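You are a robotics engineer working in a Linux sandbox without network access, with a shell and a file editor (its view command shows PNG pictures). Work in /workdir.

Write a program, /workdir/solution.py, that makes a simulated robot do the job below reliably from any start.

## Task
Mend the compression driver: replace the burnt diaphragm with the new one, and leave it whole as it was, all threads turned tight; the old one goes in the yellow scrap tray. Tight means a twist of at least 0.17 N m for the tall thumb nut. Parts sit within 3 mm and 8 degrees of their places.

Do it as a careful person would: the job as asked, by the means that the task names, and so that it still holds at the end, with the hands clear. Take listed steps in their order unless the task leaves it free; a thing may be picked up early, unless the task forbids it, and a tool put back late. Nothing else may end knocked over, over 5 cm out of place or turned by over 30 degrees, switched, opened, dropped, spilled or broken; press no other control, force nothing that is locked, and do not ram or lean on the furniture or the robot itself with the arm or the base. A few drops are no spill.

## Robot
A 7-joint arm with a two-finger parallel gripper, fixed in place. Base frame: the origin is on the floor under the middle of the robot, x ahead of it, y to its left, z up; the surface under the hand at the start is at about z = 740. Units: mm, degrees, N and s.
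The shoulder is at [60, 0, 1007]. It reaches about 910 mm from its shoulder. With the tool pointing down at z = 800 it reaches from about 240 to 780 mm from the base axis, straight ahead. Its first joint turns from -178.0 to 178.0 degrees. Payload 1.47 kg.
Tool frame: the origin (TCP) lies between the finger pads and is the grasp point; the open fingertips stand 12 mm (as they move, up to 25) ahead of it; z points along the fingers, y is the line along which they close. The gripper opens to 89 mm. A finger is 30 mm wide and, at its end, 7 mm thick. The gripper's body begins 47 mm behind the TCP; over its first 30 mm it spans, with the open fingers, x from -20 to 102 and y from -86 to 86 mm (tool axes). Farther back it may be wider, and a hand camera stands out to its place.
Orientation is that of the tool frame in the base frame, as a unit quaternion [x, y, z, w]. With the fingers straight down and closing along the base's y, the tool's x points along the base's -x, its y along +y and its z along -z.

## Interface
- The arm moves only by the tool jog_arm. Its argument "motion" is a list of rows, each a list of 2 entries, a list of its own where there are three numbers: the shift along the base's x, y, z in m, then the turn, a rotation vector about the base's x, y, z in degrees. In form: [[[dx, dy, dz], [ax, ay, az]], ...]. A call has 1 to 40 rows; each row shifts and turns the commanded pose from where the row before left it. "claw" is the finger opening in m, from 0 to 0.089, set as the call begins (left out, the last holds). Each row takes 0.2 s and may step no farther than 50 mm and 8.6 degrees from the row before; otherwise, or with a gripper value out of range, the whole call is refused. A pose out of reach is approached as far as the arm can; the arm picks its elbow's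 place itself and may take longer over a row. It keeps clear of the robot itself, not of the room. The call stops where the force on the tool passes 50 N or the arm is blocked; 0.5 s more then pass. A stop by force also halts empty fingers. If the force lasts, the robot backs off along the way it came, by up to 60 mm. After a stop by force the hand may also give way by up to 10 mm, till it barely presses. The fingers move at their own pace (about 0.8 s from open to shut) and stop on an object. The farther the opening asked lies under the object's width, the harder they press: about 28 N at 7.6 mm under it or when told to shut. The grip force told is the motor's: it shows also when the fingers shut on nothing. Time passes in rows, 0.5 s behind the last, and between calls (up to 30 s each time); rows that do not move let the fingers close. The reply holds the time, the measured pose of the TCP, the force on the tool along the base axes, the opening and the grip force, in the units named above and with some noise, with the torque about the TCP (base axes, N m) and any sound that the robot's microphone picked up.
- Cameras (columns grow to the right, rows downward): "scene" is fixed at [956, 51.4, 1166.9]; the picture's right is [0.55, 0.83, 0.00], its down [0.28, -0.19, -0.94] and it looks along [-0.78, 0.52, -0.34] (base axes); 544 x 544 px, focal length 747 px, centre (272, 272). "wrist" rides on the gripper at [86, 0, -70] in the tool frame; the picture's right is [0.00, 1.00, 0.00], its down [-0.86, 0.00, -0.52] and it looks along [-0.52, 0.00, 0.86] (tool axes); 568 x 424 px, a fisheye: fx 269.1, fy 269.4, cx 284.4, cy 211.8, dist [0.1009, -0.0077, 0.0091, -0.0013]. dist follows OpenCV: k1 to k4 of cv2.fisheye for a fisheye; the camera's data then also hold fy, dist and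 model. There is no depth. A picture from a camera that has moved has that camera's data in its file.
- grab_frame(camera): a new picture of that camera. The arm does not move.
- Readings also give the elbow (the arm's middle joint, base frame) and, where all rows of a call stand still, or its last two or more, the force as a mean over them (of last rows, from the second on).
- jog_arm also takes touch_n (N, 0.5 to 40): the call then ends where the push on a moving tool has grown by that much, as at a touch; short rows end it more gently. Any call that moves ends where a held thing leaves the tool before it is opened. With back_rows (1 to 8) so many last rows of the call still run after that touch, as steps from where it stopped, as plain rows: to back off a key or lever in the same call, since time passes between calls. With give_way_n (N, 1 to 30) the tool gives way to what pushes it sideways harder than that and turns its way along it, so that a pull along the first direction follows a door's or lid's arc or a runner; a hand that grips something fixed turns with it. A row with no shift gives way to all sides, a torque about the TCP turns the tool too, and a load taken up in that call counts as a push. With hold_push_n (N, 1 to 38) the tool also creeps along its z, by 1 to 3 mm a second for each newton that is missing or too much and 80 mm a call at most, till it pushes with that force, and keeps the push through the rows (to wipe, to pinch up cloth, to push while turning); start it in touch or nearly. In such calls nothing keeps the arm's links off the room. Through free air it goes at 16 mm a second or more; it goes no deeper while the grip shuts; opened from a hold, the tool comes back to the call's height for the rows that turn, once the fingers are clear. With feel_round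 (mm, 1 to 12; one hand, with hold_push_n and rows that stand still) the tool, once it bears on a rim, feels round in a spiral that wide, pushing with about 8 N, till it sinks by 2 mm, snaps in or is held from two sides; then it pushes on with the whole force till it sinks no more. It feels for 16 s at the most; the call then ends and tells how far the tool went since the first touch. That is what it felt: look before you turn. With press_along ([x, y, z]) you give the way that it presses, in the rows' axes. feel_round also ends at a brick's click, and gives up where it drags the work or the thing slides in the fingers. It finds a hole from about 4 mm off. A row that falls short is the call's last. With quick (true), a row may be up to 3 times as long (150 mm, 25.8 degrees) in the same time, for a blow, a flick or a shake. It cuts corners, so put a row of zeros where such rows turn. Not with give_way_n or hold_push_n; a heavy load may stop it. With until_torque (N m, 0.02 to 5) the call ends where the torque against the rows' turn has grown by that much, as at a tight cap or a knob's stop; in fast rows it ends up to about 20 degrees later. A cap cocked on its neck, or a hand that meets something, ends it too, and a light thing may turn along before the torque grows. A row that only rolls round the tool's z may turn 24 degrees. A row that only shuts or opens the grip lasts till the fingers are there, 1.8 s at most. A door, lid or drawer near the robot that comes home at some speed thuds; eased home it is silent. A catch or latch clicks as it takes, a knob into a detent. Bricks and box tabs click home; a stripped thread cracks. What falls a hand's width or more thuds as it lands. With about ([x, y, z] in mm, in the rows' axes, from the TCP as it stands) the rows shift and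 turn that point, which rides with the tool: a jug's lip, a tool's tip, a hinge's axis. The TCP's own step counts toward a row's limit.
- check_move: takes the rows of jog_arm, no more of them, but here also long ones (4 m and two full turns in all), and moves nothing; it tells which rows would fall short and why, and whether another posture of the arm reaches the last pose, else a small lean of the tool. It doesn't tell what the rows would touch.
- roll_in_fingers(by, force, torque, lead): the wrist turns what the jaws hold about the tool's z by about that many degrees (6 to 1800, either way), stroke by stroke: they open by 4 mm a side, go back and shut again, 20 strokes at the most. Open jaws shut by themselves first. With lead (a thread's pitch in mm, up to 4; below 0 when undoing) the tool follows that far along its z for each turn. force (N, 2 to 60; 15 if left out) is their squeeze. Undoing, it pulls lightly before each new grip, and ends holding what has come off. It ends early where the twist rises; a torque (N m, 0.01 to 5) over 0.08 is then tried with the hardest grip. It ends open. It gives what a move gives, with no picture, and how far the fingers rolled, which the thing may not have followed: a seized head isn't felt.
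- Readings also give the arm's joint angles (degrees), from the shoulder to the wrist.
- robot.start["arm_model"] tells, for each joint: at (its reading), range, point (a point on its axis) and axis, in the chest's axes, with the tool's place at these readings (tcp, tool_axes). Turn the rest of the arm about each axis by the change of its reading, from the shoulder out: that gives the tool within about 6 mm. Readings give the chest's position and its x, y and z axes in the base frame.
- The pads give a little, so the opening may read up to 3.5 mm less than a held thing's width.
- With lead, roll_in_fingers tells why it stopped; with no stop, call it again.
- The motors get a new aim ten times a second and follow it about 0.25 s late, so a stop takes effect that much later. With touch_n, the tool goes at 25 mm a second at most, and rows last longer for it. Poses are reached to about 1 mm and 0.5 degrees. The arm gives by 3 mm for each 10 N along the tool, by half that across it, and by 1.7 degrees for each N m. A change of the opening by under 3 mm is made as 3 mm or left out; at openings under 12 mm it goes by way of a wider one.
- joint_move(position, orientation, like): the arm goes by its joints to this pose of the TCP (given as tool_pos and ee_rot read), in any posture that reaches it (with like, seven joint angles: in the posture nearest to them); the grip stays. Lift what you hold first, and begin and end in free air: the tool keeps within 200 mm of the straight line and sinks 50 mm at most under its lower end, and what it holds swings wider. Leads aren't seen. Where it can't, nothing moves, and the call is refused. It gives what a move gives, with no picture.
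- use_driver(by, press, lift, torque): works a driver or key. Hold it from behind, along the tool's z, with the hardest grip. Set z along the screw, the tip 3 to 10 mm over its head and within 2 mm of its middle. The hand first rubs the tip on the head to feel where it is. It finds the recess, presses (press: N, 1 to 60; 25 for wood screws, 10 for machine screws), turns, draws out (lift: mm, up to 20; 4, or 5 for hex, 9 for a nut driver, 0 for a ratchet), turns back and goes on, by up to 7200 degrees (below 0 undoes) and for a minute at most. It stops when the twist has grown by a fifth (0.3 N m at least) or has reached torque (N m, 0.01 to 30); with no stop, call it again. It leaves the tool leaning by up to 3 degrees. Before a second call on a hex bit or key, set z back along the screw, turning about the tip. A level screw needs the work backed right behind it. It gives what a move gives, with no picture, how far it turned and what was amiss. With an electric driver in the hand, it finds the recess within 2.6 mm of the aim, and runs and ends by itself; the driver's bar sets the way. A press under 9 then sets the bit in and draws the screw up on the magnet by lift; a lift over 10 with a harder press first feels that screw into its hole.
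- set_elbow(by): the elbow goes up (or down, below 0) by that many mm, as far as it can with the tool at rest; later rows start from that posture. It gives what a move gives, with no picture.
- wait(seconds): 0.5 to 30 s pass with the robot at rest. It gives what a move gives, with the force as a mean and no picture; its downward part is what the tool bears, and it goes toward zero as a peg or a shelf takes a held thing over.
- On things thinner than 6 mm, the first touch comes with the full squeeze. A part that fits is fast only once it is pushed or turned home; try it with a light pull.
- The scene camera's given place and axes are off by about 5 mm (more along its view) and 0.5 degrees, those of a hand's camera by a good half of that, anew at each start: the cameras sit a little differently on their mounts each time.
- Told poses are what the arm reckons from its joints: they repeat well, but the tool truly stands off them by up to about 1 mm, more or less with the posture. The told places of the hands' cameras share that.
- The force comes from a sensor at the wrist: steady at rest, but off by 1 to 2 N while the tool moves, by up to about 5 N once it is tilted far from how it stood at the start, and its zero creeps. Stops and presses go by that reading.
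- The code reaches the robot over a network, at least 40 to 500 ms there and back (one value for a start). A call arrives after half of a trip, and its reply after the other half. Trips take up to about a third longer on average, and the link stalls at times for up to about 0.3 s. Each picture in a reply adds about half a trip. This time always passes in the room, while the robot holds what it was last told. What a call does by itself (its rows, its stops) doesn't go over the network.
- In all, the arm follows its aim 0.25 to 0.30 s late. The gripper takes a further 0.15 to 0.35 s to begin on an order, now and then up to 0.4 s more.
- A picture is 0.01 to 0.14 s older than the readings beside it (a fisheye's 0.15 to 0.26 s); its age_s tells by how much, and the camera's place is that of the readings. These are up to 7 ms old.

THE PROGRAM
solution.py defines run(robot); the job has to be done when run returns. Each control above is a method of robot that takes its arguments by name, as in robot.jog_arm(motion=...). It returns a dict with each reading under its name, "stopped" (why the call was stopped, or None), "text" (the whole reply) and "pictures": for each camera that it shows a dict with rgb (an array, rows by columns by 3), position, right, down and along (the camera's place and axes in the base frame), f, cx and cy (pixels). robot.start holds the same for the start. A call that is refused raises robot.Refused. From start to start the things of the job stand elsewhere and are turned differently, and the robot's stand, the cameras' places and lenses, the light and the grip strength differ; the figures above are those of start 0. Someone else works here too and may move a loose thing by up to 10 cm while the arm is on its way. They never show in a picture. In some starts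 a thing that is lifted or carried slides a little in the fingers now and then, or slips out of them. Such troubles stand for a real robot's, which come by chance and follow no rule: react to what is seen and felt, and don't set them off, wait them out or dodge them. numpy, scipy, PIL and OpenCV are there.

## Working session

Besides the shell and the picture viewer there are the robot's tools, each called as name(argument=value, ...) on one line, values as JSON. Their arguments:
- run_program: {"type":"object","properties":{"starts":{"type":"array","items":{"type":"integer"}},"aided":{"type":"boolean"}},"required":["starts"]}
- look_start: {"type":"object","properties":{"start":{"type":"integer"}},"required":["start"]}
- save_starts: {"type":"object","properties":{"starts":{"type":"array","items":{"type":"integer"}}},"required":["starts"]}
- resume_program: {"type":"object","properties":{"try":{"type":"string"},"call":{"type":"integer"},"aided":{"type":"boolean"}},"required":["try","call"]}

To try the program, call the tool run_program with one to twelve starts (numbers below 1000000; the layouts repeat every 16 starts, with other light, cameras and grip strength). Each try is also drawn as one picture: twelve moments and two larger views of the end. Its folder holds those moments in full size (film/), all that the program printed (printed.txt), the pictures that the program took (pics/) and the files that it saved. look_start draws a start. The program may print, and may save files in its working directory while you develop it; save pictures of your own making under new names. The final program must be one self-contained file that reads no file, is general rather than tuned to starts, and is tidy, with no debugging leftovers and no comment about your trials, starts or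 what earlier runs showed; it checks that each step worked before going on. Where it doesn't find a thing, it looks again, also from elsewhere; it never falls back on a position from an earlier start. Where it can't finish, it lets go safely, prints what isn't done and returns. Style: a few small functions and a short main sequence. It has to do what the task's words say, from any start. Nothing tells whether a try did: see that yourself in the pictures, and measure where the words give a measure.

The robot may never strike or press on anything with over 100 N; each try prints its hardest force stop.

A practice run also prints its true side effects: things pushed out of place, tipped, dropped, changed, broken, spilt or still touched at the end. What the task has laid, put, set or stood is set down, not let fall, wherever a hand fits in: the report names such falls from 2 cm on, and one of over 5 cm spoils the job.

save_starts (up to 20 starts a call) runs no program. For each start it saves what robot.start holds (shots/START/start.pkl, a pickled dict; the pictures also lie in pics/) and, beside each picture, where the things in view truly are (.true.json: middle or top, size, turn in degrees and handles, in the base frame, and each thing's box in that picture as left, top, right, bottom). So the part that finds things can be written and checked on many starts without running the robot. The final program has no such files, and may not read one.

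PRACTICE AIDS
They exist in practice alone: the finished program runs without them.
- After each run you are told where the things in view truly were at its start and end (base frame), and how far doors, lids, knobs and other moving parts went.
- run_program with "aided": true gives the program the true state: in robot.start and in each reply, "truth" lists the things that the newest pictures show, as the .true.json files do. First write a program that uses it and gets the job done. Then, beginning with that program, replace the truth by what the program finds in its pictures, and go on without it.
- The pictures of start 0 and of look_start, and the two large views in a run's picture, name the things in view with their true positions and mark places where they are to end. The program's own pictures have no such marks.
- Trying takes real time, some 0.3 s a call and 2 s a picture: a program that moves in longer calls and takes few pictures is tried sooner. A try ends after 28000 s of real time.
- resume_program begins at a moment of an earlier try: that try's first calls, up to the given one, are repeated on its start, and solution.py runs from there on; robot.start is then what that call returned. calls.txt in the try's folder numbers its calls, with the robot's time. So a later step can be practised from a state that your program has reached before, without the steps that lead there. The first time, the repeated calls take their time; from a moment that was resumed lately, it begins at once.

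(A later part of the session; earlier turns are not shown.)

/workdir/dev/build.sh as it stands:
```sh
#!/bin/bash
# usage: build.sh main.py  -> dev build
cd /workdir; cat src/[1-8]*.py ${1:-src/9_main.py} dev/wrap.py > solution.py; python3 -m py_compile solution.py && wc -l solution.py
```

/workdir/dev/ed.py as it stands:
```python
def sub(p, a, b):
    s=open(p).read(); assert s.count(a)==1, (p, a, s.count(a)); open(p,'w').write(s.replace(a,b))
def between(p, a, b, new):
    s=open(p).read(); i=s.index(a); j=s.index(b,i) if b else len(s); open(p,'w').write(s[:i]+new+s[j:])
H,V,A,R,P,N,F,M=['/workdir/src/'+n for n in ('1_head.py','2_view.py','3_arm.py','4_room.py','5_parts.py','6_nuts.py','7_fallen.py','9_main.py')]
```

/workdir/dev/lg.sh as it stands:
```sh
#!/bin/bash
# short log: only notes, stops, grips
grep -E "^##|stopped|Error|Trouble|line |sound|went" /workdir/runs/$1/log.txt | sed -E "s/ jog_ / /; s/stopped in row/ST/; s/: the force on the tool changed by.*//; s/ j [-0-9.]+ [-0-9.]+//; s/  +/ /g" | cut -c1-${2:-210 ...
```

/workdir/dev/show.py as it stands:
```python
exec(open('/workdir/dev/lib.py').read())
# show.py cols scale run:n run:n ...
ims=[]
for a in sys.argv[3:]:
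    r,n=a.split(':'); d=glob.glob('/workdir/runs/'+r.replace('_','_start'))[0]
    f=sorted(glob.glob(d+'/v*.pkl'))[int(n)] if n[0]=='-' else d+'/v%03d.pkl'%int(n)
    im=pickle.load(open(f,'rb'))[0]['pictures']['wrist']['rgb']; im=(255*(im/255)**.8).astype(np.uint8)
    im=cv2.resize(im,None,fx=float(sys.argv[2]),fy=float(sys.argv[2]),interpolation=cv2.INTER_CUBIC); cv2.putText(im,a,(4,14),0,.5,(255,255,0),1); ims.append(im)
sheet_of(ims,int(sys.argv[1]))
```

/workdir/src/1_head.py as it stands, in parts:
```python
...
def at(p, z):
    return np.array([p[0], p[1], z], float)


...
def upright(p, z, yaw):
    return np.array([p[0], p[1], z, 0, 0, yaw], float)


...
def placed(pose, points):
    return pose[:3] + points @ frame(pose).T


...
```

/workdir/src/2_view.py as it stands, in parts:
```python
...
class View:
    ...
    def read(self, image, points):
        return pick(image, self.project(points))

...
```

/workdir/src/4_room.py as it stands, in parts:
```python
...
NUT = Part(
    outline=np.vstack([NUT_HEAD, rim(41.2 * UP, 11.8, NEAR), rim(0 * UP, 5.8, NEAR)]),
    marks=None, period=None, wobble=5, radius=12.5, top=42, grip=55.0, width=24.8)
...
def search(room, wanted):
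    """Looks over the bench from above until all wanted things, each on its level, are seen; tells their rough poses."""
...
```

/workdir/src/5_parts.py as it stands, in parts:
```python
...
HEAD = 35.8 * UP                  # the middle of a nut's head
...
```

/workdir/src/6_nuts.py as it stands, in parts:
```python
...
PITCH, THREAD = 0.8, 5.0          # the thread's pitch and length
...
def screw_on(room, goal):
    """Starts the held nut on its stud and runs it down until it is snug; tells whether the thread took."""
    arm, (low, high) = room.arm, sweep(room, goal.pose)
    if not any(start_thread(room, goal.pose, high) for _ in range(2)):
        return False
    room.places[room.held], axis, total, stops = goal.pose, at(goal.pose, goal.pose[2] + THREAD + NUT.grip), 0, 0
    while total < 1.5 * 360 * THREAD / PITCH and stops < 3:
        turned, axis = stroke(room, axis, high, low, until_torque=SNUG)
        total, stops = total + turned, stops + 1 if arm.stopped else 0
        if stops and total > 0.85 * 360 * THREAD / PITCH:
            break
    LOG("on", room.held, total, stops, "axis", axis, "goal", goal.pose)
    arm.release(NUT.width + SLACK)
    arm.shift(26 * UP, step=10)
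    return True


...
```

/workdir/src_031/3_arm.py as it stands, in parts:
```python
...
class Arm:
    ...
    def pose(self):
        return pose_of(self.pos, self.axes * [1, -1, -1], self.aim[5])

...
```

```bash
cd /workdir && python3 - <<'E'
exec(open('dev/ed.py').read())
sub(N,'''    room.places[room.held], axis, total, stops = goal.pose, at(goal.pose, goal.pose[2] + THREAD + NUT.grip), 0, 0
''','''    room.places[room.held] = nut = upright(placed(arm.pose(), room.hold[:3] + HEAD), goal.pose[2], 0)
    axis, total, stops = at(nut, nut[2] + THREAD + NUT.grip), 0, 0
''')
E
python3 - <<'E'
import re,glob,numpy as np
# how well do goal and start position foretell the nut's located position?
for d in sorted(glob.glob('/workdir/runs/030_*')):
    L=open(d+'/log.txt').read().split('\n'); out=[]
    V=lambda s:np.array(list(map(float,s.replace(',',' ').split())))
    for i,l in enumerate(L):
        if l.startswith('## start'):
            st=V(re.findall(r'\[([^]]*)\]',l)[0])
            hold=V(re.findall(r'\[([^]]*)\]',[x for x in L[:i] if 'square' in x][-1])[0])
            j=next(k for k in range(i,len(L)) if '0.0338' in L[k]); m=re.search(r'-> \[([^]]*)\] (\S+)',L[j-1]); p=V(m[1]); yaw=np.radians(float(m[2]))
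            p=p[:2]+np.array([[np.cos(yaw),-np.sin(yaw)],[np.sin(yaw),np.cos(yaw)]])@hold[:2]
            on=next(x for x in L[i:] if x.startswith('## on')); ax,goal=[V(x) for x in re.findall(r'\[([^]]*)\]',on)]
            out.append((np.hypot(*(goal-np.r_[ax,0,0,0])[:2]),np.hypot(*(p-ax[:2]))))
    print(d[-3:],np.round(out,1).T.tolist())
E
```

```text
135 [[1.4, 1.5, 1.6, 0.0], [1.3, 1.4, 1.6, 0.6]]
136 [[0.8, 1.1, 1.0, 0.3], [1.1, 1.6, 0.8, 0.3]]
137 [[1.0, 0.6, 0.7, 0.3], [0.5, 1.1, 0.8, 0.8]]
138 [[1.0, 1.1, 1.1, 0.9], [0.3, 1.0, 0.4, 0.4]]
139 [[0.9, 0.8, 1.4, 0.8], [1.2, 1.0, 1.9, 0.9]]
140 [[0.9, 0.5, 0.9, 0.4], [1.3, 0.0, 1.0, 0.4]]
141 [[0.5, 0.0, 1.1, 0.3], [0.1, 0.2, 1.0, 0.7]]
142 [[0.7, 1.8, 0.8, 0.7], [1.3, 1.5, 1.1, 1.9]]
143 [[0.2, 0.2, 0.8, 0.8], [0.3, 0.5, 0.9, 1.5]]
150 [[0.4, 0.0, 0.9, 1.7], [0.4, 0.5, 1.4, 1.3]]
```

```bash
cd /workdir; dev/build.sh dev/e18.py
```

```text
1559 solution.py
```

run_program(starts=[2,5,4,6,8,11,13,15], aided=true)

```text
start 2: the program ran to its end; ended at 2734 s after 1614 calls; force stops 0; side effects: none; picture: runs/033_start2/film.png
truly, at the start (base frame, mm): compression driver middle [298.0, 506.0, 773.0], turned -17.0 degrees; new diaphragm middle [148.0, 299.0, 748.0], turned 24.0 degrees; driver cover middle [298.0, 506.0, 809.0], turned -17.0 degrees; tall thumb nut middle [257.0, 484.0, 819.0], turned -17.0 degrees; tall thumb nut middle [320.0, 465.0, 819.0], turned -17.0 degrees; tall thumb nut middle [339.0, 528.0, 819.0], turned -17.0 degrees; tall thumb nut middle [276.0, 547.0, 819.0], turned -17.0 degrees; yellow scrap tray top [455.0, 422.0, 744.0], turned 0.0 degrees; leaflet middle [-67.0, 532.0, 873.0], turned -1.0 degrees
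truly, at the end (base frame, mm): compression driver middle [299.0, 505.0, 773.0], turned -18.0 degrees; new diaphragm middle [148.0, 299.0, 748.0], turned 24.0 degrees; driver cover middle [299.0, 504.0, 809.0], turned -18.0 degrees; tall thumb nut middle [-102.0, 354.0, 769.0], turned 29.0 degrees; tall thumb nut middle [-47.0, 354.0, 769.0], turned 144.0 degrees; tall thumb nut middle [341.0, 526.0, 819.0], turned 122.0 degrees; tall thumb nut middle [-104.0, 412.0, 770.0], turned -179.0 degrees; yellow scrap tray top [455.0, 422.0, 744.0], turned 0.0 degrees; scrap tray middle [455.0, 422.0, 754.0], turned 0.0 degrees; leaflet middle [-67.0, 532.0, 873.0], turned -1.0 degrees
truly, parts that move: way bar (green end pushed in: it drives in; red: o slides from -5 (shut) to 5 (open) mm: 5 at the start, 5 to 5 on the way, 5 at the end; electric cross screwdriver shaft turns from 0 (shut) to 360 (open) degrees: -0 at the start, -0 to -0 on the way, -0 at the end
nut 3 is tight at 0.27 N m
all ok

start 5: the program ran to its end; ended at 1147 s after 589 calls; force stops 0; side effects: none; picture: runs/033_start5/film.png
truly, at the start (base frame, mm): compression driver middle [213.0, 492.0, 773.0], turned -8.0 degrees; new diaphragm middle [29.0, 507.0, 755.0], turned -130.0 degrees; driver cover middle [213.0, 492.0, 809.0], turned -8.0 degrees; tall thumb nut middle [176.0, 464.0, 819.0], turned -8.0 degrees; tall thumb nut middle [241.0, 455.0, 819.0], turned -8.0 degrees; tall thumb nut middle [251.0, 520.0, 819.0], turned -8.0 degrees; tall thumb nut middle [185.0, 529.0, 819.0], turned -8.0 degrees; yellow scrap tray top [340.0, 649.0, 744.0], turned 82.0 degrees; scrap tray middle [340.0, 649.0, 754.0], turned 82.0 degrees
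truly, at the end (base frame, mm): compression driver middle [213.0, 492.0, 773.0], turned -8.0 degrees; new diaphragm middle [29.0, 507.0, 755.0], turned -130.0 degrees; driver cover middle [213.0, 492.0, 809.0], turned -8.0 degrees; tall thumb nut middle [-103.0, 505.0, 769.0], turned 114.0 degrees; tall thumb nut middle [241.0, 455.0, 819.0], turned -8.0 degrees; tall thumb nut middle [-47.0, 560.0, 769.0], turned 129.0 degrees; tall thumb nut middle [-103.0, 559.0, 769.0], turned 26.0 degrees; yellow scrap tray top [348.0, 661.0, 744.0], turned 83.0 degrees; leaflet middle [-19.0, 720.0, 873.0], turned 2.0 degrees; electric cross screwdriver shaft middle [-417.0, 450.0, 795.0], turned to -0.0 degrees (shut 0.0, open 360.0); way bar (green end pushed in: it drives in; red: o middle [-417.0, 444.0, 848.0], slid to 5.0 (shut -5.0, open 5.0); electric cross screwdriver middle [-417.0, 449.0, 899.0], turned 0.0 degrees; scrap tray middle [348.0, 661.0, 754.0], turned 83.0 degrees; woofer screw middle [-395.0, 329.0, 756.0], turned 180.0 degrees; tool block middle [-460.0, 450.0, 775.0], turned 0.0 degrees
truly, parts that move: electric cross screwdriver shaft turns from 0 (shut) to 360 (open) degrees: -0 at the start, -0 to -0 on the way, -0 at the end; way bar (green end pushed in: it drives in; red: o slides from -5 (shut) to 5 (open) mm: 5 at the start, 5 to 5 on the way, 5 at the end
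the nut slipped from the fingers
the nut slipped from the fingers
the nut slipped from the fingers
the nut slipped from the fingers
12 could not bring the nut to its place

start 4: the program ran to its end; ended at 1777 s after 884 calls; force stops 0; side effects: none; picture: runs/033_start4/film.png
truly, at the start (base frame, mm): compression driver middle [187.0, 662.0, 773.0], turned -7.0 degrees; new diaphragm middle [-13.0, 496.0, 754.0], turned 107.0 degrees; driver cover middle [187.0, 662.0, 809.0], turned -7.0 degrees; tall thumb nut middle [151.0, 634.0, 819.0], turned -7.0 degrees; tall thumb nut middle [216.0, 626.0, 819.0], turned -7.0 degrees; tall thumb nut middle [224.0, 691.0, 819.0], turned -7.0 degrees; tall thumb nut middle [159.0, 699.0, 819.0], turned -7.0 degrees; yellow scrap tray top [405.0, 572.0, 744.0], turned 0.0 degrees; scrap tray middle [405.0, 572.0, 754.0], turned 0.0 degrees
truly, at the end (base frame, mm): compression driver middle [187.0, 662.0, 773.0], turned -7.0 degrees; new diaphragm middle [-13.0, 496.0, 754.0], turned 107.0 degrees; driver cover middle [187.0, 662.0, 809.0], turned -7.0 degrees; tall thumb nut middle [-153.0, 504.0, 769.0], turned 48.0 degrees; tall thumb nut middle [-97.0, 504.0, 769.0], turned -88.0 degrees; tall thumb nut middle [224.0, 691.0, 819.0], turned 175.0 degrees; tall thumb nut middle [-152.0, 560.0, 769.0], turned 14.0 degrees; yellow scrap tray top [405.0, 572.0, 744.0], turned 0.0 degrees; scrap tray middle [405.0, 572.0, 754.0], turned 0.0 degrees; leaflet middle [-115.0, 743.0, 873.0], turned 0.0 degrees
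truly, parts that move: way bar (green end pushed in: it drives in; red: o slides from -5 (shut) to 5 (open) mm: 5 at the start, 5 to 5 on the way, 5 at the end
nut 3 is tight at 0.24 N m
all ok

start 6: the program ran to its end; ended at 2562 s after 1656 calls; force stops 0; side effects: none; picture: runs/033_start6/film.png
truly, at the start (base frame, mm): compression driver middle [212.0, 504.0, 773.0], turned 14.0 degrees; new diaphragm middle [70.0, 416.0, 748.0], turned -147.0 degrees; driver cover middle [212.0, 504.0, 809.0], turned 14.0 degrees; tall thumb nut middle [188.0, 464.0, 819.0], turned 14.0 degrees; tall thumb nut middle [252.0, 480.0, 819.0], turned 14.0 degrees; tall thumb nut middle [236.0, 544.0, 819.0], turned 14.0 degrees; tall thumb nut middle [172.0, 528.0, 819.0], turned 14.0 degrees; yellow scrap tray top [405.0, 522.0, 744.0], turned 0.0 degrees; scrap tray middle [405.0, 522.0, 754.0], turned 0.0 degrees; brass thumb nut middle [725.0, 360.0, 747.0], turned -180.0 degrees; nylon clamp washer middle [725.0, 435.0, 744.0], turned -180.0 degrees
truly, at the end (base frame, mm): compression driver middle [212.0, 503.0, 773.0], turned 13.0 degrees; new diaphragm middle [70.0, 416.0, 748.0], turned -147.0 degrees; driver cover middle [212.0, 504.0, 809.0], turned 13.0 degrees; tall thumb nut middle [-98.0, 454.0, 769.0], turned -60.0 degrees; tall thumb nut middle [252.0, 479.0, 819.0], turned 27.0 degrees; tall thumb nut middle [-153.0, 509.0, 769.0], turned 63.0 degrees; tall thumb nut middle [-152.0, 454.0, 769.0], turned -72.0 degrees; yellow scrap tray top [405.0, 522.0, 744.0], turned 0.0 degrees; scrap tray middle [405.0, 522.0, 754.0], turned 0.0 degrees; leaflet middle [-100.0, 633.0, 873.0], turned -8.0 degrees
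truly, parts that move: electric cross screwdriver shaft turns from 0 (shut) to 360 (open) degrees: -0 at the start, -0 to -0 on the way, -0 at the end; way bar (green end pushed in: it drives in; red: o slides from -5 (shut) to 5 (open) mm: 5 at the start, 5 to 5 on the way, 5 at the end
nut 3 is tight at 0.25 N m
all ok

start 8: the program ran to its end; ended at 1036 s after 520 calls; force stops 0; side effects: hf nut2 is still touched; picture: runs/033_start8/film.png
truly, at the start (base frame, mm): compression driver middle [330.0, -279.0, 773.0], turned -80.0 degrees; new diaphragm middle [347.0, -19.0, 754.0], turned 133.0 degrees; driver cover middle [330.0, -279.0, 809.0], turned -80.0 degrees; tall thumb nut middle [292.0, -252.0, 819.0], turned -80.0 degrees; tall thumb nut middle [303.0, -317.0, 819.0], turned -80.0 degrees; tall thumb nut middle [368.0, -306.0, 819.0], turned -80.0 degrees; tall thumb nut middle [357.0, -241.0, 819.0], turned -80.0 degrees; yellow scrap tray top [372.0, -455.0, 744.0], turned -90.0 degrees; scrap tray middle [372.0, -455.0, 754.0], turned -90.0 degrees
truly, at the end (base frame, mm): compression driver middle [330.0, -279.0, 773.0], turned -80.0 degrees; new diaphragm middle [347.0, -19.0, 754.0], turned 133.0 degrees; driver cover middle [330.0, -279.0, 809.0], turned -80.0 degrees; tall thumb nut middle [305.0, 103.0, 769.0], turned -7.0 degrees; tall thumb nut middle [462.0, -324.0, 766.0], turned 40.0 degrees; tall thumb nut middle [360.0, 47.0, 769.0], turned 19.0 degrees; tall thumb nut middle [359.0, 102.0, 769.0], turned -45.0 degrees; yellow scrap tray top [372.0, -455.0, 744.0], turned -90.0 degrees; scrap tray middle [372.0, -455.0, 754.0], turned -90.0 degrees; leaflet middle [508.0, 37.0, 873.0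], turned -89.0 degrees
the nut slipped from the fingers
15 could not bring the nut to its place

start 11: the program ran to its end; ended at 921 s after 410 calls; force stops 0; side effects: none; picture: runs/033_start11/film.png
truly, at the start (base frame, mm): compression driver middle [293.0, 479.0, 773.0], turned -20.0 degrees; new diaphragm middle [157.0, 416.0, 748.0], turned -92.0 degrees; driver cover middle [293.0, 479.0, 809.0], turned -20.0 degrees; tall thumb nut middle [251.0, 459.0, 819.0], turned -20.0 degrees; tall thumb nut middle [313.0, 436.0, 819.0], turned -20.0 degrees; tall thumb nut middle [336.0, 498.0, 819.0], turned -20.0 degrees; tall thumb nut middle [274.0, 521.0, 819.0], turned -20.0 degrees; yellow scrap tray top [505.0, 422.0, 744.0], turned 0.0 degrees; leaflet middle [-12.0, 595.0, 873.0], turned 1.0 degrees
truly, at the end (base frame, mm): compression driver middle [293.0, 478.0, 773.0], turned -20.0 degrees; new diaphragm middle [157.0, 416.0, 748.0], turned -92.0 degrees; driver cover middle [293.0, 478.0, 809.0], turned -20.0 degrees; tall thumb nut middle [-26.0, 409.0, 764.0], turned 24.0 degrees; tall thumb nut middle [2.0, 355.0, 769.0], turned 21.0 degrees; tall thumb nut middle [6.0, 409.0, 770.0], turned 14.0 degrees; tall thumb nut middle [-53.0, 409.0, 769.0], turned 72.0 degrees; yellow scrap tray top [505.0, 422.0, 744.0], turned 0.0 degrees; leaflet middle [-12.0, 595.0, 873.0], turned 1.0 degrees
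truly, parts that move: way bar (green end pushed in: it drives in; red: o slides from -5 (shut) to 5 (open) mm: 5 at the start, 5 to 5 on the way, 5 at the end; electric cross screwdriver shaft turns from 0 (shut) to 360 (open) degrees: -0 at the start, -0 to -0 on the way, -0 at the end
14 did not find the nut

start 13: the program ran to its end; ended at 2235 s after 944 calls; force stops 0; side effects: none; picture: runs/033_start13/film.png
truly, at the start (base frame, mm): compression driver middle [191.0, 402.0, 773.0], turned 47.0 degrees; new diaphragm middle [314.0, 578.0, 748.0], turned -3.0 degrees; driver cover middle [191.0, 402.0, 809.0], turned 47.0 degrees; tall thumb nut middle [193.0, 355.0, 819.0], turned 47.0 degrees; tall thumb nut middle [238.0, 404.0, 819.0], turned 47.0 degrees; tall thumb nut middle [190.0, 449.0, 819.0], turned 47.0 degrees; tall thumb nut middle [145.0, 400.0, 819.0], turned 47.0 degrees; yellow scrap tray top [455.0, 472.0, 744.0], turned 0.0 degrees; scrap tray middle [455.0, 472.0, 754.0], turned 0.0 degrees
truly, at the end (base frame, mm): compression driver middle [191.0, 402.0, 773.0], turned 47.0 degrees; new diaphragm middle [314.0, 578.0, 748.0], turned -3.0 degrees; driver cover middle [191.0, 402.0, 809.0], turned 47.0 degrees; tall thumb nut middle [-103.0, 404.0, 769.0], turned 90.0 degrees; tall thumb nut middle [238.0, 403.0, 819.0], turned 39.0 degrees; tall thumb nut middle [-48.0, 460.0, 769.0], turned 75.0 degrees; tall thumb nut middle [-103.0, 460.0, 769.0], turned 171.0 degrees; scrap tray middle [455.0, 472.0, 754.0], turned 0.0 degrees; leaflet middle [-19.0, 609.0, 873.0], turned -2.0 degrees
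truly, parts that move: electric cross screwdriver shaft turns from 0 (shut) to 360 (open) degrees: -0 at the start, -0 to -0 on the way, -0 at the end; way bar (green end pushed in: it drives in; red: o slides from -5 (shut) to 5 (open) mm: 5 at the start, 5 to 5 on the way, 5 at the end
the nut slipped from the fingers
nut 3 is tight at 0.25 N m
all ok

start 15: the program ran to its end; ended at 1476 s after 1034 calls; force stops 0; side effects: none; picture: runs/033_start15/film.png
truly, at the start (base frame, mm): compression driver middle [221.0, 462.0, 773.0], turned 53.0 degrees; new diaphragm middle [-36.0, 431.0, 748.0], turned -22.0 degrees; driver cover middle [221.0, 462.0, 809.0], turned 53.0 degrees; tall thumb nut middle [228.0, 416.0, 819.0], turned 53.0 degrees; tall thumb nut middle [268.0, 469.0, 819.0], turned 53.0 degrees; tall thumb nut middle [215.0, 508.0, 819.0], turned 53.0 degrees; tall thumb nut middle [175.0, 455.0, 819.0], turned 53.0 degrees; yellow scrap tray top [405.0, 422.0, 744.0], turned 0.0 degrees; scrap tray middle [405.0, 422.0, 754.0], turned 0.0 degrees
truly, at the end (base frame, mm): compression driver middle [221.0, 462.0, 773.0], turned 53.0 degrees; new diaphragm middle [-36.0, 431.0, 748.0], turned -22.0 degrees; driver cover middle [220.0, 462.0, 809.0], turned 53.0 degrees; tall thumb nut middle [-97.0, 355.0, 769.0], turned -4.0 degrees; tall thumb nut middle [267.0, 468.0, 819.0], turned -78.0 degrees; tall thumb nut middle [-152.0, 409.0, 769.0], turned 100.0 degrees; tall thumb nut middle [-153.0, 354.0, 769.0], turned -9.0 degrees; yellow scrap tray top [405.0, 422.0, 744.0], turned 0.0 degrees; scrap tray middle [405.0, 422.0, 754.0], turned 0.0 degrees; leaflet middle [-101.0, 588.0, 873.0], turned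 1.0 degrees
truly, parts that move: way bar (green end pushed in: it drives in; red: o slides from -5 (shut) to 5 (open) mm: 5 at the start, 5 to 5 on the way, 5 at the end; electric cross screwdriver shaft turns from 0 (shut) to 360 (open) degrees: -0 at the start, -0 to -0 on the way, -0 at the end
nut 3 is tight at 0.26 N m
all ok
```

```bash
cd /workdir; dev/lg.sh 033_start5 170 | grep -v -E "## route|square" | sed -n '/step 12/,$p' | head -70
```

```text
## ===== step 12 nut 4 parking_pin 401.8
## locate nut 4 last [250.21 520.43 798.2 ] fit [250.29 520.41 797.97 0. -0. 0. ] 0.78
## off nut 4 2304.0 axis [250.48 519.52 858.2 ] seen [250.29 520.41 797.97 0. -0. 0. ] stud [250.21 520.43 740.2 ]
235 500.7 [-298.1, 40.7, -45.3] -109 -> [190.7, 528.1, 888.3] -168.2 F [-0.2, -0.4, -1.1] M [0.08, -0.02, 0.01] g 12.8 0.0 ST 6: the held thing left the tool; the command
## locate nut 4 last [190.71 527.99 811. ] fit [191. 524.7 818.59 -0. -0. 191.82] 0.11
## locate nut 4 last [190.71 527.99 811. ] fit [271.82 634.04 745.72 71.64 -27.03 -0. ] 0.62
## free [349.82 520.04 740.2 ] 62.36
## stand_up [271.82 634.04 745.72 71.64 -27.03 -0. ] -0.55
## stand_up [271.82 634.04 745.72 71.64 -27.03 -0. ] -0.38
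## grab nut 4 [259.52 601.46 774.03 0. 0. 69.33] -0.38
265 555.0 [0.0, -0.0, -24.0] 0 {'touch_n': 4} -> [259.8, 601.8, 793.0] 69.2 F [-0.6, -0.4, 0.3] M [0.06, -0.08, 0.0] g 30.8 0.4 ST 4
## grab nut 4 [255.63 602.93 773.59 -4.24 -11.23 69.33] -1.4
272 563.4 [4.7, -1.8, -23.5] 0 {'touch_n': 4} -> [252.5, 604.4, 788.3] 69.3 F [-0.4, -0.5, 0.2] M [0.06, -0.08, 0.01] g 30.8 0.3 ST 5
## grab nut 4 [263.41 599.99 773.59 4.24 11.23 69.33] -2.45
277 568.8 [-4.7, 1.8, -23.5] 0 {'touch_n': 4} -> [267.9, 598.2, 796.4] 69.4 F [-0.9, -0.5, 0.1] M [0.07, -0.09, -0.02] g 30.4 0.0 ST 2
## locate nut 4 last [271.82 634.04 745.72] fit [271.82 634.04 745.72 71.64 -27.03 -0. ] 0
## locate nut 4 last [271.82 634.04 745.72] fit [271.45 634.03 746.63 72.12 -26.99 -0. ] 0.65
## free [349.45 520.03 740.2 ] 63.54
## stand_up [271.45 634.03 746.63 72.12 -26.99 -0. ] -0.57
## stand_up [271.45 634.03 746.63 72.12 -26.99 -0. ] -0.39
## grab nut 4 [259.22 601.36 774.67 0. 0. 69.48] -0.39
297 611.4 [-0.0, 0.0, -24.0] 0 {'touch_n': 4} -> [259.7, 602.0, 792.9] 69.1 F [-1.0, -0.8, 0.8] M [0.07, -0.11, -0.01] g 30.4 0.0 ST 5
## grab nut 4 [255.33 602.82 774.24 -4.21 -11.24 69.48] -1.42
303 618.6 [4.7, -1.7, -23.5] 0 {'touch_n': 4} -> [253.0, 603.7, 788.1] 69.3 F [-0.4, -0.3, 0.2] M [0.04, -0.08, 0.01] g 30.8 0.4 ST 5
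## grab nut 4 [263.12 599.9 774.24 4.21 11.24 69.48] -2.48
308 624.5 [-4.7, 1.7, -23.5] 0 {'touch_n': 4} -> [267.1, 598.9, 796.4] 69.2 F [-0.7, -0.6, 0.3] M [0.04, -0.06, -0.02] g 30.4 0.0 ST 3
## locate nut 4 last [271.45 634.03 746.63] fit [271.45 634.03 746.63 72.12 -26.99 -0. ] 0
## locate nut 4 last [271.45 634.03 746.63] fit [271.36 633.99 747.63 73.97 -26.86 -0. ] 0.72
## free [349.36 519.99 740.2 ] 63.54
## stand_up [271.36 633.99 747.63 73.97 -26.86 -0. ] -0.59
## stand_up [271.36 633.99 747.63 73.97 -26.86 -0. ] -0.39
## grab nut 4 [259.38 601. 774.65 0. 0. 70.04] -0.39
325 663.6 [0.0, 0.0, -24.0] 0 {'touch_n': 4} -> [259.6, 600.8, 793.0] 69.6 F [-0.7, 0.4, 0.2] M [0.04, -0.11, 0.0] g 30.4 0.0 ST 4
## grab nut 4 [255.47 602.41 774.21 -4.1 -11.28 70.04] -1.42
332 672.1 [4.7, -1.7, -23.5] 0 {'touch_n': 4} -> [253.5, 604.3, 788.1] 69.5 F [-0.1, -0.1, 0.6] M [0.09, -0.16, 0.03] g 30.8 0.6 ST 6
## grab nut 4 [263.29 599.58 774.21 4.1 11.28 70.04] -2.46
338 679.2 [-4.7, 1.7, -23.5] 0 {'touch_n': 4} -> [267.7, 598.7, 796.3] 69.8 F [-1.0, -0.2, 0.1] M [0.04, -0.07, -0.01] g 30.4 0.1 ST 3
## locate nut 4 last [271.36 633.99 747.63] fit [271.36 633.99 747.63 73.97 -26.86 -0. ] 0
## locate nut 4 last [271.36 633.99 747.63] fit [271.3 634.13 747.69 73.56 -26.83 -0. ] 0.7
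## free [349.3 520.13 740.2 ] 64.73
## stand_up [271.3 634.13 747.69 73.56 -26.83 -0. ] -0.57
## stand_up [271.3 634.13 747.69 73.56 -26.83 -0. ] -0.37
## grab nut 4 [259.29 601.2 774.95 0. 0. 69.96] -0.37
357 720.1 [0.0, 0.0, -24.0] 0 {'touch_n': 4} -> [259.1, 601.3, 792.8] 69.6 F [-0.7, -0.2, 0.0] M [0.04, -0.1, -0.01] g 30.8 0.1 ST 4
## grab nut 4 [255.38 602.62 774.51 -4.11 -11.27 69.96] -1.41
364 728.6 [4.7, -1.7, -23.5] 0 {'touch_n': 4} -> [253.3, 603.6, 788.0] 69.5 F [-0.4, -0.3, 0.6] M [0.04, -0.17, 0.0] g 30.8 0.4 ST 6
## grab nut 4 [263.19 599.77 774.51 4.11 11.27 69.96] -2.46
369 734.4 [-4.7, 1.7, -23.5] 0 {'touch_n': 4} -> [267.1, 598.0, 796.4] 69.7 F [-0.8, -0.6, -0.1] M [0.06, -0.07, -0.02] g 30.4 0.1 ST 3
## locate nut 4 last [271.3 634.13 747.69] fit [271.3 634.13 747.69 73.56 -26.83 -0. ] 0
## locate nut 4 last [271.3 634.13 747.69] fit [271.83 633.99 747.03 72.15 -27.21 -0. ] 0.61
## free [349.83 519.99 740.2 ] 66.0
## stand_up [271.83 633.99 747.03 72.15 -27.21 -0. ] -0.57
## stand_up [271.83 633.99 747.03 72.15 -27.21 -0. ] -0.39
## grab nut 4 [259.52 601.33 775.02 0. 0. 69.34] -0.39
390 780.1 [0.0, 0.0, -24.0] 0 {'touch_n': 4} -> [259.8, 601.2, 792.9] 69.1 F [-0.8, 0.1, 0.0] M [0.04, -0.14, 0.01] g 30.8 0.0 ST 4
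## grab nut 4 [255.63 602.8 774.58 -4.23 -11.23 69.34] -1.41
397 788.3 [4.7, -1.8, -23.5] 0 {'touch_n': 4} -> [253.6, 603.8, 788.1] 68.9 F [-0.3, -0.4, 0.3] M [0.05, -0.14, 0.01] g 30.8 0.6 ST 6
## grab nut 4 [263.41 599.87 774.58 4.23 11.23 69.34] -2.46
402 794.2 [-4.7, 1.8, -23.5] 0 {'touch_n': 4} -> [267.6, 599.0, 796.5] 69.0 F [-1.1, -0.2, -0.3] M [0.01, -0.09, -0.01] g 30.4 0.0 ST 3
## locate nut 4 last [271.83 633.99 747.03] fit [271.83 633.99 747.03 72.15 -27.21 -0. ] 0
## locate nut 4 last [271.83 633.99 747.03] fit [271.67 634.12 747.5 73.24 -27.26 -0. ] 0.58
## free [349.67 520.12 740.2 ] 66.0
## stand_up [271.67 634.12 747.5 73.24 -27.26 -0. ] -0.58
## stand_up [271.67 634.12 747.5 73.24 -27.26 -0. ] -0.38
## grab nut 4 [259.45 601.29 774.85 0. 0. 69.59] -0.38
420 837.1 [0.0, 0.0, -24.0] 0 {'touch_n': 4} -> [259.7, 601.3, 793.0] 69.1 F [-0.9, -0.4, 0.0] M [0.02, -0.14, 0.0] g 30.8 0.3 ST 5
## grab nut 4 [255.55 602.74 774.42 -4.19 -11.25 69.59] -1.41
425 843.3 [4.7, -1.7, -23.5] 0 {'touch_n': 4} -> [253.5, 604.3, 787.5] 69.0 F [-0.3, 0.2, 1.1] M [0.02, -0.2, 0.0] g 30.8 0.0 ST 6
## grab nut 4 [263.35 599.84 774.42 4.19 11.25 69.59] -2.46
431 850.2 [-4.7, 1.7, -23.5] 0 {'touch_n': 4} -> [268.0, 598.3, 796.6] 69.2 F [-1.0, -0.3, 0.1] M [0.0, -0.14, -0.02] g 30.4 0.0 ST 3
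```

```bash
cd /workdir && dev/lg.sh 033_start8 170 | grep -v -E "## route|square" | sed -n '/step 15/,$p' | head -50; echo; dev/lg.sh 033_start11 170 | grep -v -E "## route|square" | sed -n '/step 14/,$p' | head -30
```

```text
## ===== step 15 nut 3 parking_pin 826.6
## locate nut 3 last [295.49 71.74 760.11] fit [297.21 73.02 756.84 0. 0. 14.83] 0.09
## locate nut 3 last [295.49 71.74 760.11] fit [350.23 146.85 783.35 -0. 179. -0. ] 0.48
## free [ 350.23 -153.15 739.9 ] 66.0
## stand_up [350.23 146.85 783.35 -0. 179. -0. ] 0.88
## grab nut 3 [343.69 159.25 767.1 -51.96 -30. -60. ] 0.88
## hold nut 3 [ 21.59 -0.78 -3.89 -1.17 -120.47 -61.2 ] -> [ 21.37 -1. -3.3 -0.96 -122.18 -60.74] 0.27
415 902.7 [0.0, 0.0, -10.0] 0 {'touch_n': 3.0} -> [341.3, -136.2, 769.9] -60.6 F [0.2, -0.8, 0.3] M [0.13, 0.04, 0.0] g 24.4 27.6 ST 5
## approach nut 3 [-0.14 0.23 -2.77]
## locate nut 3 last [ 349.87 -153.02 758.69] fit [ 349.87 -153.02 758.69 -87.36 -48.56 -121.14] 0
## locate nut 3 last [ 349.87 -153.02 758.69] fit [ 352.17 -155.8 745.31 -66.27 -37.52 -0. ] 0.55
## free [ 352.17 -155.8 739.9 ] 65.34
## stand_up [ 352.17 -155.8 745.31 -66.27 -37.52 -0. ] 0.86
## grab nut 3 [ 332.66 -121.34 774.19 -26.18 -14.82 -60.48] 0.86
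## hold nut 3 [ 20.23 0.29 -45.06 0.7 -46.13 61.16] -> [ 20.23 0.29 -45.06 0.7 -46.13 61.16] 0.0
467 971.8 [1.4, -1.8, -10.1] 0 {'touch_n': 3} -> [334.4, -161.2, 801.4] -160.9 F [0.0, -0.7, -0.4] M [0.05, -0.09, 0.06] g 24.0 27.6 ST 2
## approach nut 3 [-0.52 1.19 13.69]
## hold nut 3 [ 20.23 0.29 -45.06 0.7 -46.13 61.16] -> [ 20.23 0.29 -45.06 0.7 -46.13 61.16] 0.0
473 976.7 [0.0, 0.0, -10.0] 0 {'touch_n': 3} -> [334.6, -162.8, 801.1] -160.9 F [0.0, -0.7, -0.1] M [0.07, 0.01, 0.1] g 24.0 27.9 ST 2
## approach nut 3 [-0.32 -0.41 13.39]
## hold nut 3 [ 20.23 0.29 -45.06 0.7 -46.13 61.16] -> [ 20.23 0.29 -45.06 0.7 -46.13 61.16] 0.0
479 982.3 [0.0, 0.0, -10.0] 0 {'touch_n': 3} -> [338.0, -168.2, 801.1] -141.0 F [0.1, -0.7, -0.4] M [0.07, -0.04, 0.06] g 24.0 27.5 ST 2
## approach nut 3 [-0.21 -0.31 13.39]
## hold nut 3 [ 20.23 0.29 -45.06 0.7 -46.13 61.16] -> [ 20.23 0.29 -45.06 0.7 -46.13 61.16] 0.0
485 987.1 [0.0, 0.0, -10.0] 0 {'touch_n': 3} -> [338.1, -167.8, 801.2] -141.0 F [0.4, -0.7, -0.5] M [0.08, 0.0, 0.1] g 24.0 27.7 ST 2
## approach nut 3 [-0.11 0.09 13.49]
## hold nut 3 [ 20.23 0.29 -45.06 0.7 -46.13 61.16] -> [ 21.79 0.35 -45.88 0.61 -44.49 61.15] 0.16
491 999.9 [0.0, 0.0, -10.0] 0 {'touch_n': 3} -> [354.6, -137.4, 800.9] 78.8 F [-0.2, -0.3, -0.5] M [0.0, 0.03, 0.01] g 24.0 27.5 ST 2
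## approach nut 3 [-0.49 0.16 13.19]
## hold nut 3 [ 20.23 0.29 -45.06 0.7 -46.13 61.16] -> [ 21.89 0.29 -45.73 0.7 -45.11 61.18] 0.19
497 1004.8 [0.0, 0.0, -10.0] 0 {'touch_n': 3} -> [355.0, -137.8, 800.8] 78.8 F [-0.3, 0.1, 0.0] M [0.01, 0.01, 0.02] g 24.0 27.9 ST 2
## approach nut 3 [-0.09 -0.24 13.09]
## free [ 455.84 -309.13 739.9 ] 63.54
## hold nut 3 [ 20.23 0.29 -45.06 0.7 -46.13 61.16] -> [ 18.85 0.2 -43.64 0.76 -47.04 61.19] 0.06
513 1029.1 [0.5, -1.3, -10.8] 0 {'touch_n': 3} -> [462.9, -324.8, 800.5] -67.0 F [0.4, -0.2, 0.8] M [0.11, 0.02, 0.0] g 24.0 27.9 ST 2
## approach nut 3 [-0.68 1.11 14.79]
## hold nut 3 [ 20.23 0.29 -45.06 0.7 -46.13 61.16] -> [ 20.12 0.22 -44.69 0.74 -46.22 61.19] 0.08
519 1034.4 [0.0, 0.0, -10.0] 0 {'touch_n': 3} -> [463.4, -325.8, 800.6] -66.9 F [0.1, -0.4, 0.7] M [0.06, 0.01, -0.01] g 24.0 28.3 ST 2
## approach nut 3 [-0.18 0.11 14.89]

## ===== step 14 nut 1 parking_pin 731.7
## locate nut 1 last [-38.12 370.19 760.48] fit [-38.82 371.09 758.47 -0. -0. 109.97] 0.07
## locate nut 1 last [-38.12 370.19 760.48] fit [-48.6 409.03 755.11 -0.51 66.74 -0. ] 0.4
## locate nut 1 last [-38.12 370.19 760.48] fit [ 9.2 408.76 822.81 -0. 179. -0. ] 0.28
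## locate nut 1 last [-38.12 370.19 760.48] fit [ 9.2 408.76 822.81 -0. 179. -0. ] 0.28
## locate nut 1 last [-38.12 370.19 760.48] fit [ 9.2 408.76 822.81 -0. 179. -0. ] 0.28
## locate nut 1 last [-38.12 370.19 760.48] fit [ 9.2 408.76 822.81 -0. 179. -0. ] 0.28
## locate nut 1 last [-38.12 370.19 760.48] fit [ 9.2 408.76 822.81 -0. 179. -0. ] 0.28
## locate nut 1 last [-38.12 370.19 760.48] fit [-62.52 408.87 753.09 1.27 90.04 0. ] 0.19
## locate nut 1 last [-38.12 370.19 760.48] fit [ 9.19 409.06 822.36 -0. 179. -0. ] 0.26
## locate nut 1 last [-38.12 370.19 760.48] fit [ 9.19 409.06 822.36 -0. 179. -0. ] 0.26
## locate nut 1 last [-38.12 370.19 760.48] fit [ 9.19 409.06 822.36 -0. 179. -0. ] 0.26
## locate nut 1 last [-38.12 370.19 760.48] fit [ 9.19 409.06 822.36 -0. 179. -0. ] 0.26
```

```bash
cd /workdir && grep -n picture runs/033_start5/log.txt | awk -F'[: ]' '$2>240 && $2<262{print $2}' | tr '\n' ' '; echo; grep picture runs/033_start8/log.txt | awk '$1>415 && $1<480' | cut -c1-330; grep picture runs/033_start11/log.txt | tail -22 | awk '{print $1}' | tr '\n' ' '; grep -E "^(45[0-9]|46[0-7]) " runs/033_start8/log.txt | grep -v picture | cut -c1-190
```

```text
244 248 252 256 260 
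422 picture [('compres', [330.0, -279.0, 773.0], -80.0, 0), ('new dia', [347.0, -19.0, 754.0], 133.0, 13), ('driver ', [330.0, -279.0, 809.0], -80.0, 0), ('tall th', [305.0, 103.0, 769.0], -7.0, 0), ('tall th', [341.0, -137.0, 750.0], 32.0, 78), ('tall th', [360.0, 47.0, 769.0], 19.0, 0), ('tall th', [359.0, 102.0, 769.0], -45.0
428 picture [('compres', [330.0, -279.0, 773.0], -80.0, 0), ('new dia', [347.0, -19.0, 754.0], 133.0, 13), ('driver ', [330.0, -279.0, 809.0], -80.0, 0), ('tall th', [305.0, 103.0, 769.0], -7.0, 0), ('tall th', [341.0, -137.0, 750.0], 32.0, 78), ('tall th', [360.0, 47.0, 769.0], 19.0, 0), ('tall th', [359.0, 102.0, 769.0], -45.0
434 picture [('compres', [330.0, -279.0, 773.0], -80.0, 0), ('new dia', [347.0, -19.0, 754.0], 133.0, 13), ('driver ', [330.0, -279.0, 809.0], -80.0, 0), ('tall th', [305.0, 103.0, 769.0], -7.0, 0), ('tall th', [341.0, -137.0, 750.0], 32.0, 78), ('tall th', [360.0, 47.0, 769.0], 19.0, 0), ('tall th', [359.0, 102.0, 769.0], -45.0
466 picture [('compres', [330.0, -279.0, 773.0], -80.0, 0), ('new dia', [347.0, -19.0, 754.0], 133.0, 13), ('driver ', [330.0, -279.0, 809.0], -80.0, 0), ('tall th', [305.0, 103.0, 769.0], -7.0, 0), ('tall th', [336.0, -159.0, 762.0], -54.0, 4), ('tall th', [360.0, 47.0, 769.0], 19.0, 0), ('tall th', [359.0, 102.0, 769.0], -45.0
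472 picture [('compres', [330.0, -279.0, 773.0], -80.0, 0), ('new dia', [347.0, -19.0, 754.0], 133.0, 13), ('driver ', [330.0, -279.0, 809.0], -80.0, 0), ('tall th', [305.0, 103.0, 769.0], -7.0, 0), ('tall th', [336.0, -161.0, 762.0], -54.0, 4), ('tall th', [360.0, 47.0, 769.0], 19.0, 0), ('tall th', [359.0, 102.0, 769.0], -45.0
478 picture [('compres', [330.0, -279.0, 773.0], -80.0, 0), ('new dia', [347.0, -19.0, 754.0], 133.0, 13), ('driver ', [330.0, -279.0, 809.0], -80.0, 0), ('tall th', [305.0, 103.0, 769.0], -7.0, 0), ('tall th', [339.0, -166.0, 762.0], -34.0, 3), ('tall th', [360.0, 47.0, 769.0], 19.0, 0), ('tall th', [359.0, 102.0, 769.0], -45.0
321 327 332 336 340 344 349 354 358 362 366 370 374 378 382 386 390 394 398 402 406 410 450 check 25 would fall short: row 4, 5, 6, 7, 8, 9, 10, 11, 12, 13, 14, 15, 16, 17, 18, 19, 20 (row 4: the arm would meet the robot's body; short by 10.0 mm and 0.0 degrees; another posture
451 check 21 would fall short: row 5, 7, 8, 9, 10, 11, 12, 13, 14, 15, 16, 17, 19, 20 (row 5: the arm would meet the robot's body; short by 3.0 mm and 8.0 degrees; another posture of the arm
452 check 24 would fall short: row 5, 7, 8, 9, 10, 11, 12, 13, 14, 15, 16, 17, 18, 19, 22, 23 (row 5: the arm would meet the robot's body; short by 0.0 mm and 8.0 degrees; another posture of
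453 check 24 would fall short: row 9, 10, 11, 12, 13, 15, 16 (row 9: the arm would meet the robot's body; short by 0.0 mm and 7.0 degrees; another posture of the arm reaches the last pose)
454 check 21 would fall short: row 4, 6, 7, 8, 9, 10 (row 4: the arm would meet the robot's body; short by 5.0 mm and 8.0 degrees; another posture of the arm reaches the last pose)
455 check 23 would fall short: row 5, 6, 7, 8, 9, 10, 12, 13, 14, 15, 16, 17, 18 (row 5: the arm would meet the robot's body; short by 1.0 mm and 4.0 degrees; another posture of the arm reac
456 check 27 would fall short: row 4, 6, 7, 8, 9, 10, 11, 12, 13, 14, 15, 16, 17, 18, 19, 20, 21 (row 4: the arm would meet the robot's body; short by 12.0 mm and 0.0 degrees; another postur
457 check 25 would fall short: row 10, 11, 12, 13 (row 10: the arm would meet the robot's body; short by 1.0 mm and 4.0 degrees; another posture of the arm reaches the last pose)
458 check 28 would fall short: row 10, 11, 12, 13, 14, 16 (row 10: the arm would meet the robot's body; short by 0.0 mm and 8.0 degrees; another posture of the arm reaches the last pose)
459 check 28 would fall short: row 16 (row 16: the arm would meet the robot's body; short by 0.0 mm and 7.0 degrees; another posture of the arm reaches the last pose)
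460 check 25 would fall short: row 8, 9, 10, 11, 12 (row 8: the arm would meet the robot's body; short by 2.0 mm and 4.0 degrees; another posture of the arm reaches the last pose)
461 check 27 would fall short: row 11, 12, 13, 14 (row 11: the arm would meet the robot's body; short by 2.0 mm and 8.0 degrees; another posture of the arm reaches the last pose)
462 check 31 would fall short: row 10, 11, 12, 13, 14, 16, 17 (row 10: the arm would meet the robot's body; short by 3.0 mm and 8.0 degrees; another posture of the arm reaches the last pose)
464 969.3 jog_ [1.9, -40.2, 7.5] -72  -> [333.4, -161.3, 801.3] -161.1 F [-0.4, -0.9, -0.4] M [0.1, -0.08, 0.11] g 24.0 0.1 j 69.7 139.5  
465 970.4 jog_ [0.0, 0.0, 0.0] 0  -> [333.5, -160.6, 801.8] -160.9 F [-0.01, -0.73, -0.64] M [0.1, -0.04, 0.11] g 24.0 27.7 j 69.9 139.8  
467 971.8 jog_ [1.4, -1.8, -10.1] 0 {'touch_n': 3} -> [334.4, -161.2, 801.4] -160.9 F [0.0, -0.7, -0.4] M [0.05, -0.09, 0.06] g 24.0 27.6 j 69.9 139.9 stopped in row 2: the force on the tool
```

```bash
cd /workdir && python3 dev/show.py 3 0.8 033_5:256 033_5:260 033_8:428 033_8:466 033_11:336 033_11:340; grep -E "^(43[5-9]|44[0-9]) " runs/033_start8/log.txt | grep -v -E "picture|check" | cut -c1-190
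```

```text
435 938.4 set_ [0.0, 0.0, 0.0] 0 {'by': 300} -> [343.7, -215.1, 840.0] 81.6 F [0.3, -0.3, -0.3] M [0.06, 0.04, 0.01] g 69.6 0.1 j 123.8 -103.3  ['out of reach, approached as far as the arm c
437 945.2 jog_ [-17.0, 104.3, -44.9] -136 {'claw': 0.0358} -> [326.3, -110.2, 794.2] -60.8 F [0.2, -0.7, -0.7] M [0.06, 0.01, 0.02] g 35.6 0.1 j 133.8 121.3  
438 946.2 set_ [0.0, 0.0, 0.0] 0 {'by': 300} -> [326.6, -110.3, 794.4] -60.8 F [0.2, -0.7, -0.2] M [0.09, 0.02, 0.03] g 35.6 0.0 j 139.8 121.3  ['out of reach, approached as far as the arm c
439 947.3 jog_ [0.0, 0.0, 0.0] 0  -> [326.5, -110.3, 794.4] -60.8 F [0.18, -0.69, -0.25] M [0.11, 0.03, 0.03] g 35.6 0.0 j 139.8 121.3  
440 948.6 jog_ [0.2, -0.4, 0.0] 0  -> [326.5, -110.3, 794.4] -60.8 F [0.19, -0.69, -0.25] M [0.07, 0.0, 0.03] g 35.6 0.2 j 139.8 121.3  
441 949.9 jog_ [0.2, -0.4, 0.0] 0  -> [326.8, -111.0, 794.3] -60.8 F [0.15, -0.82, -0.41] M [0.12, 0.02, 0.04] g 35.6 0.1 j 137.5 121.2  
442 952.2 jog_ [5.9, -10.5, -20.8] 0 {'touch_n': 4} -> [332.5, -120.8, 774.2] -60.8 F [0.1, -0.2, -0.5] M [0.0, 0.0, 0.01] g 35.6 0.2 j 123.8 130.0  
443 954.7 jog_ [0.0, 0.0, 0.0] 0 {'claw': 0.0128} -> [332.5, -120.9, 774.2] -61.3 F [0.15, -0.51, -0.12] M [0.06, 0.01, 0.03] g 24.0 27.9 j 123.9 130.2  
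444 956.8 jog_ [0.0, 0.0, 20.0] 0  -> [332.5, -121.1, 794.1] -61.3 F [0.1, -0.6, -0.2] M [0.11, 0.02, 0.03] g 24.0 27.7 j 127.3 120.9  
```

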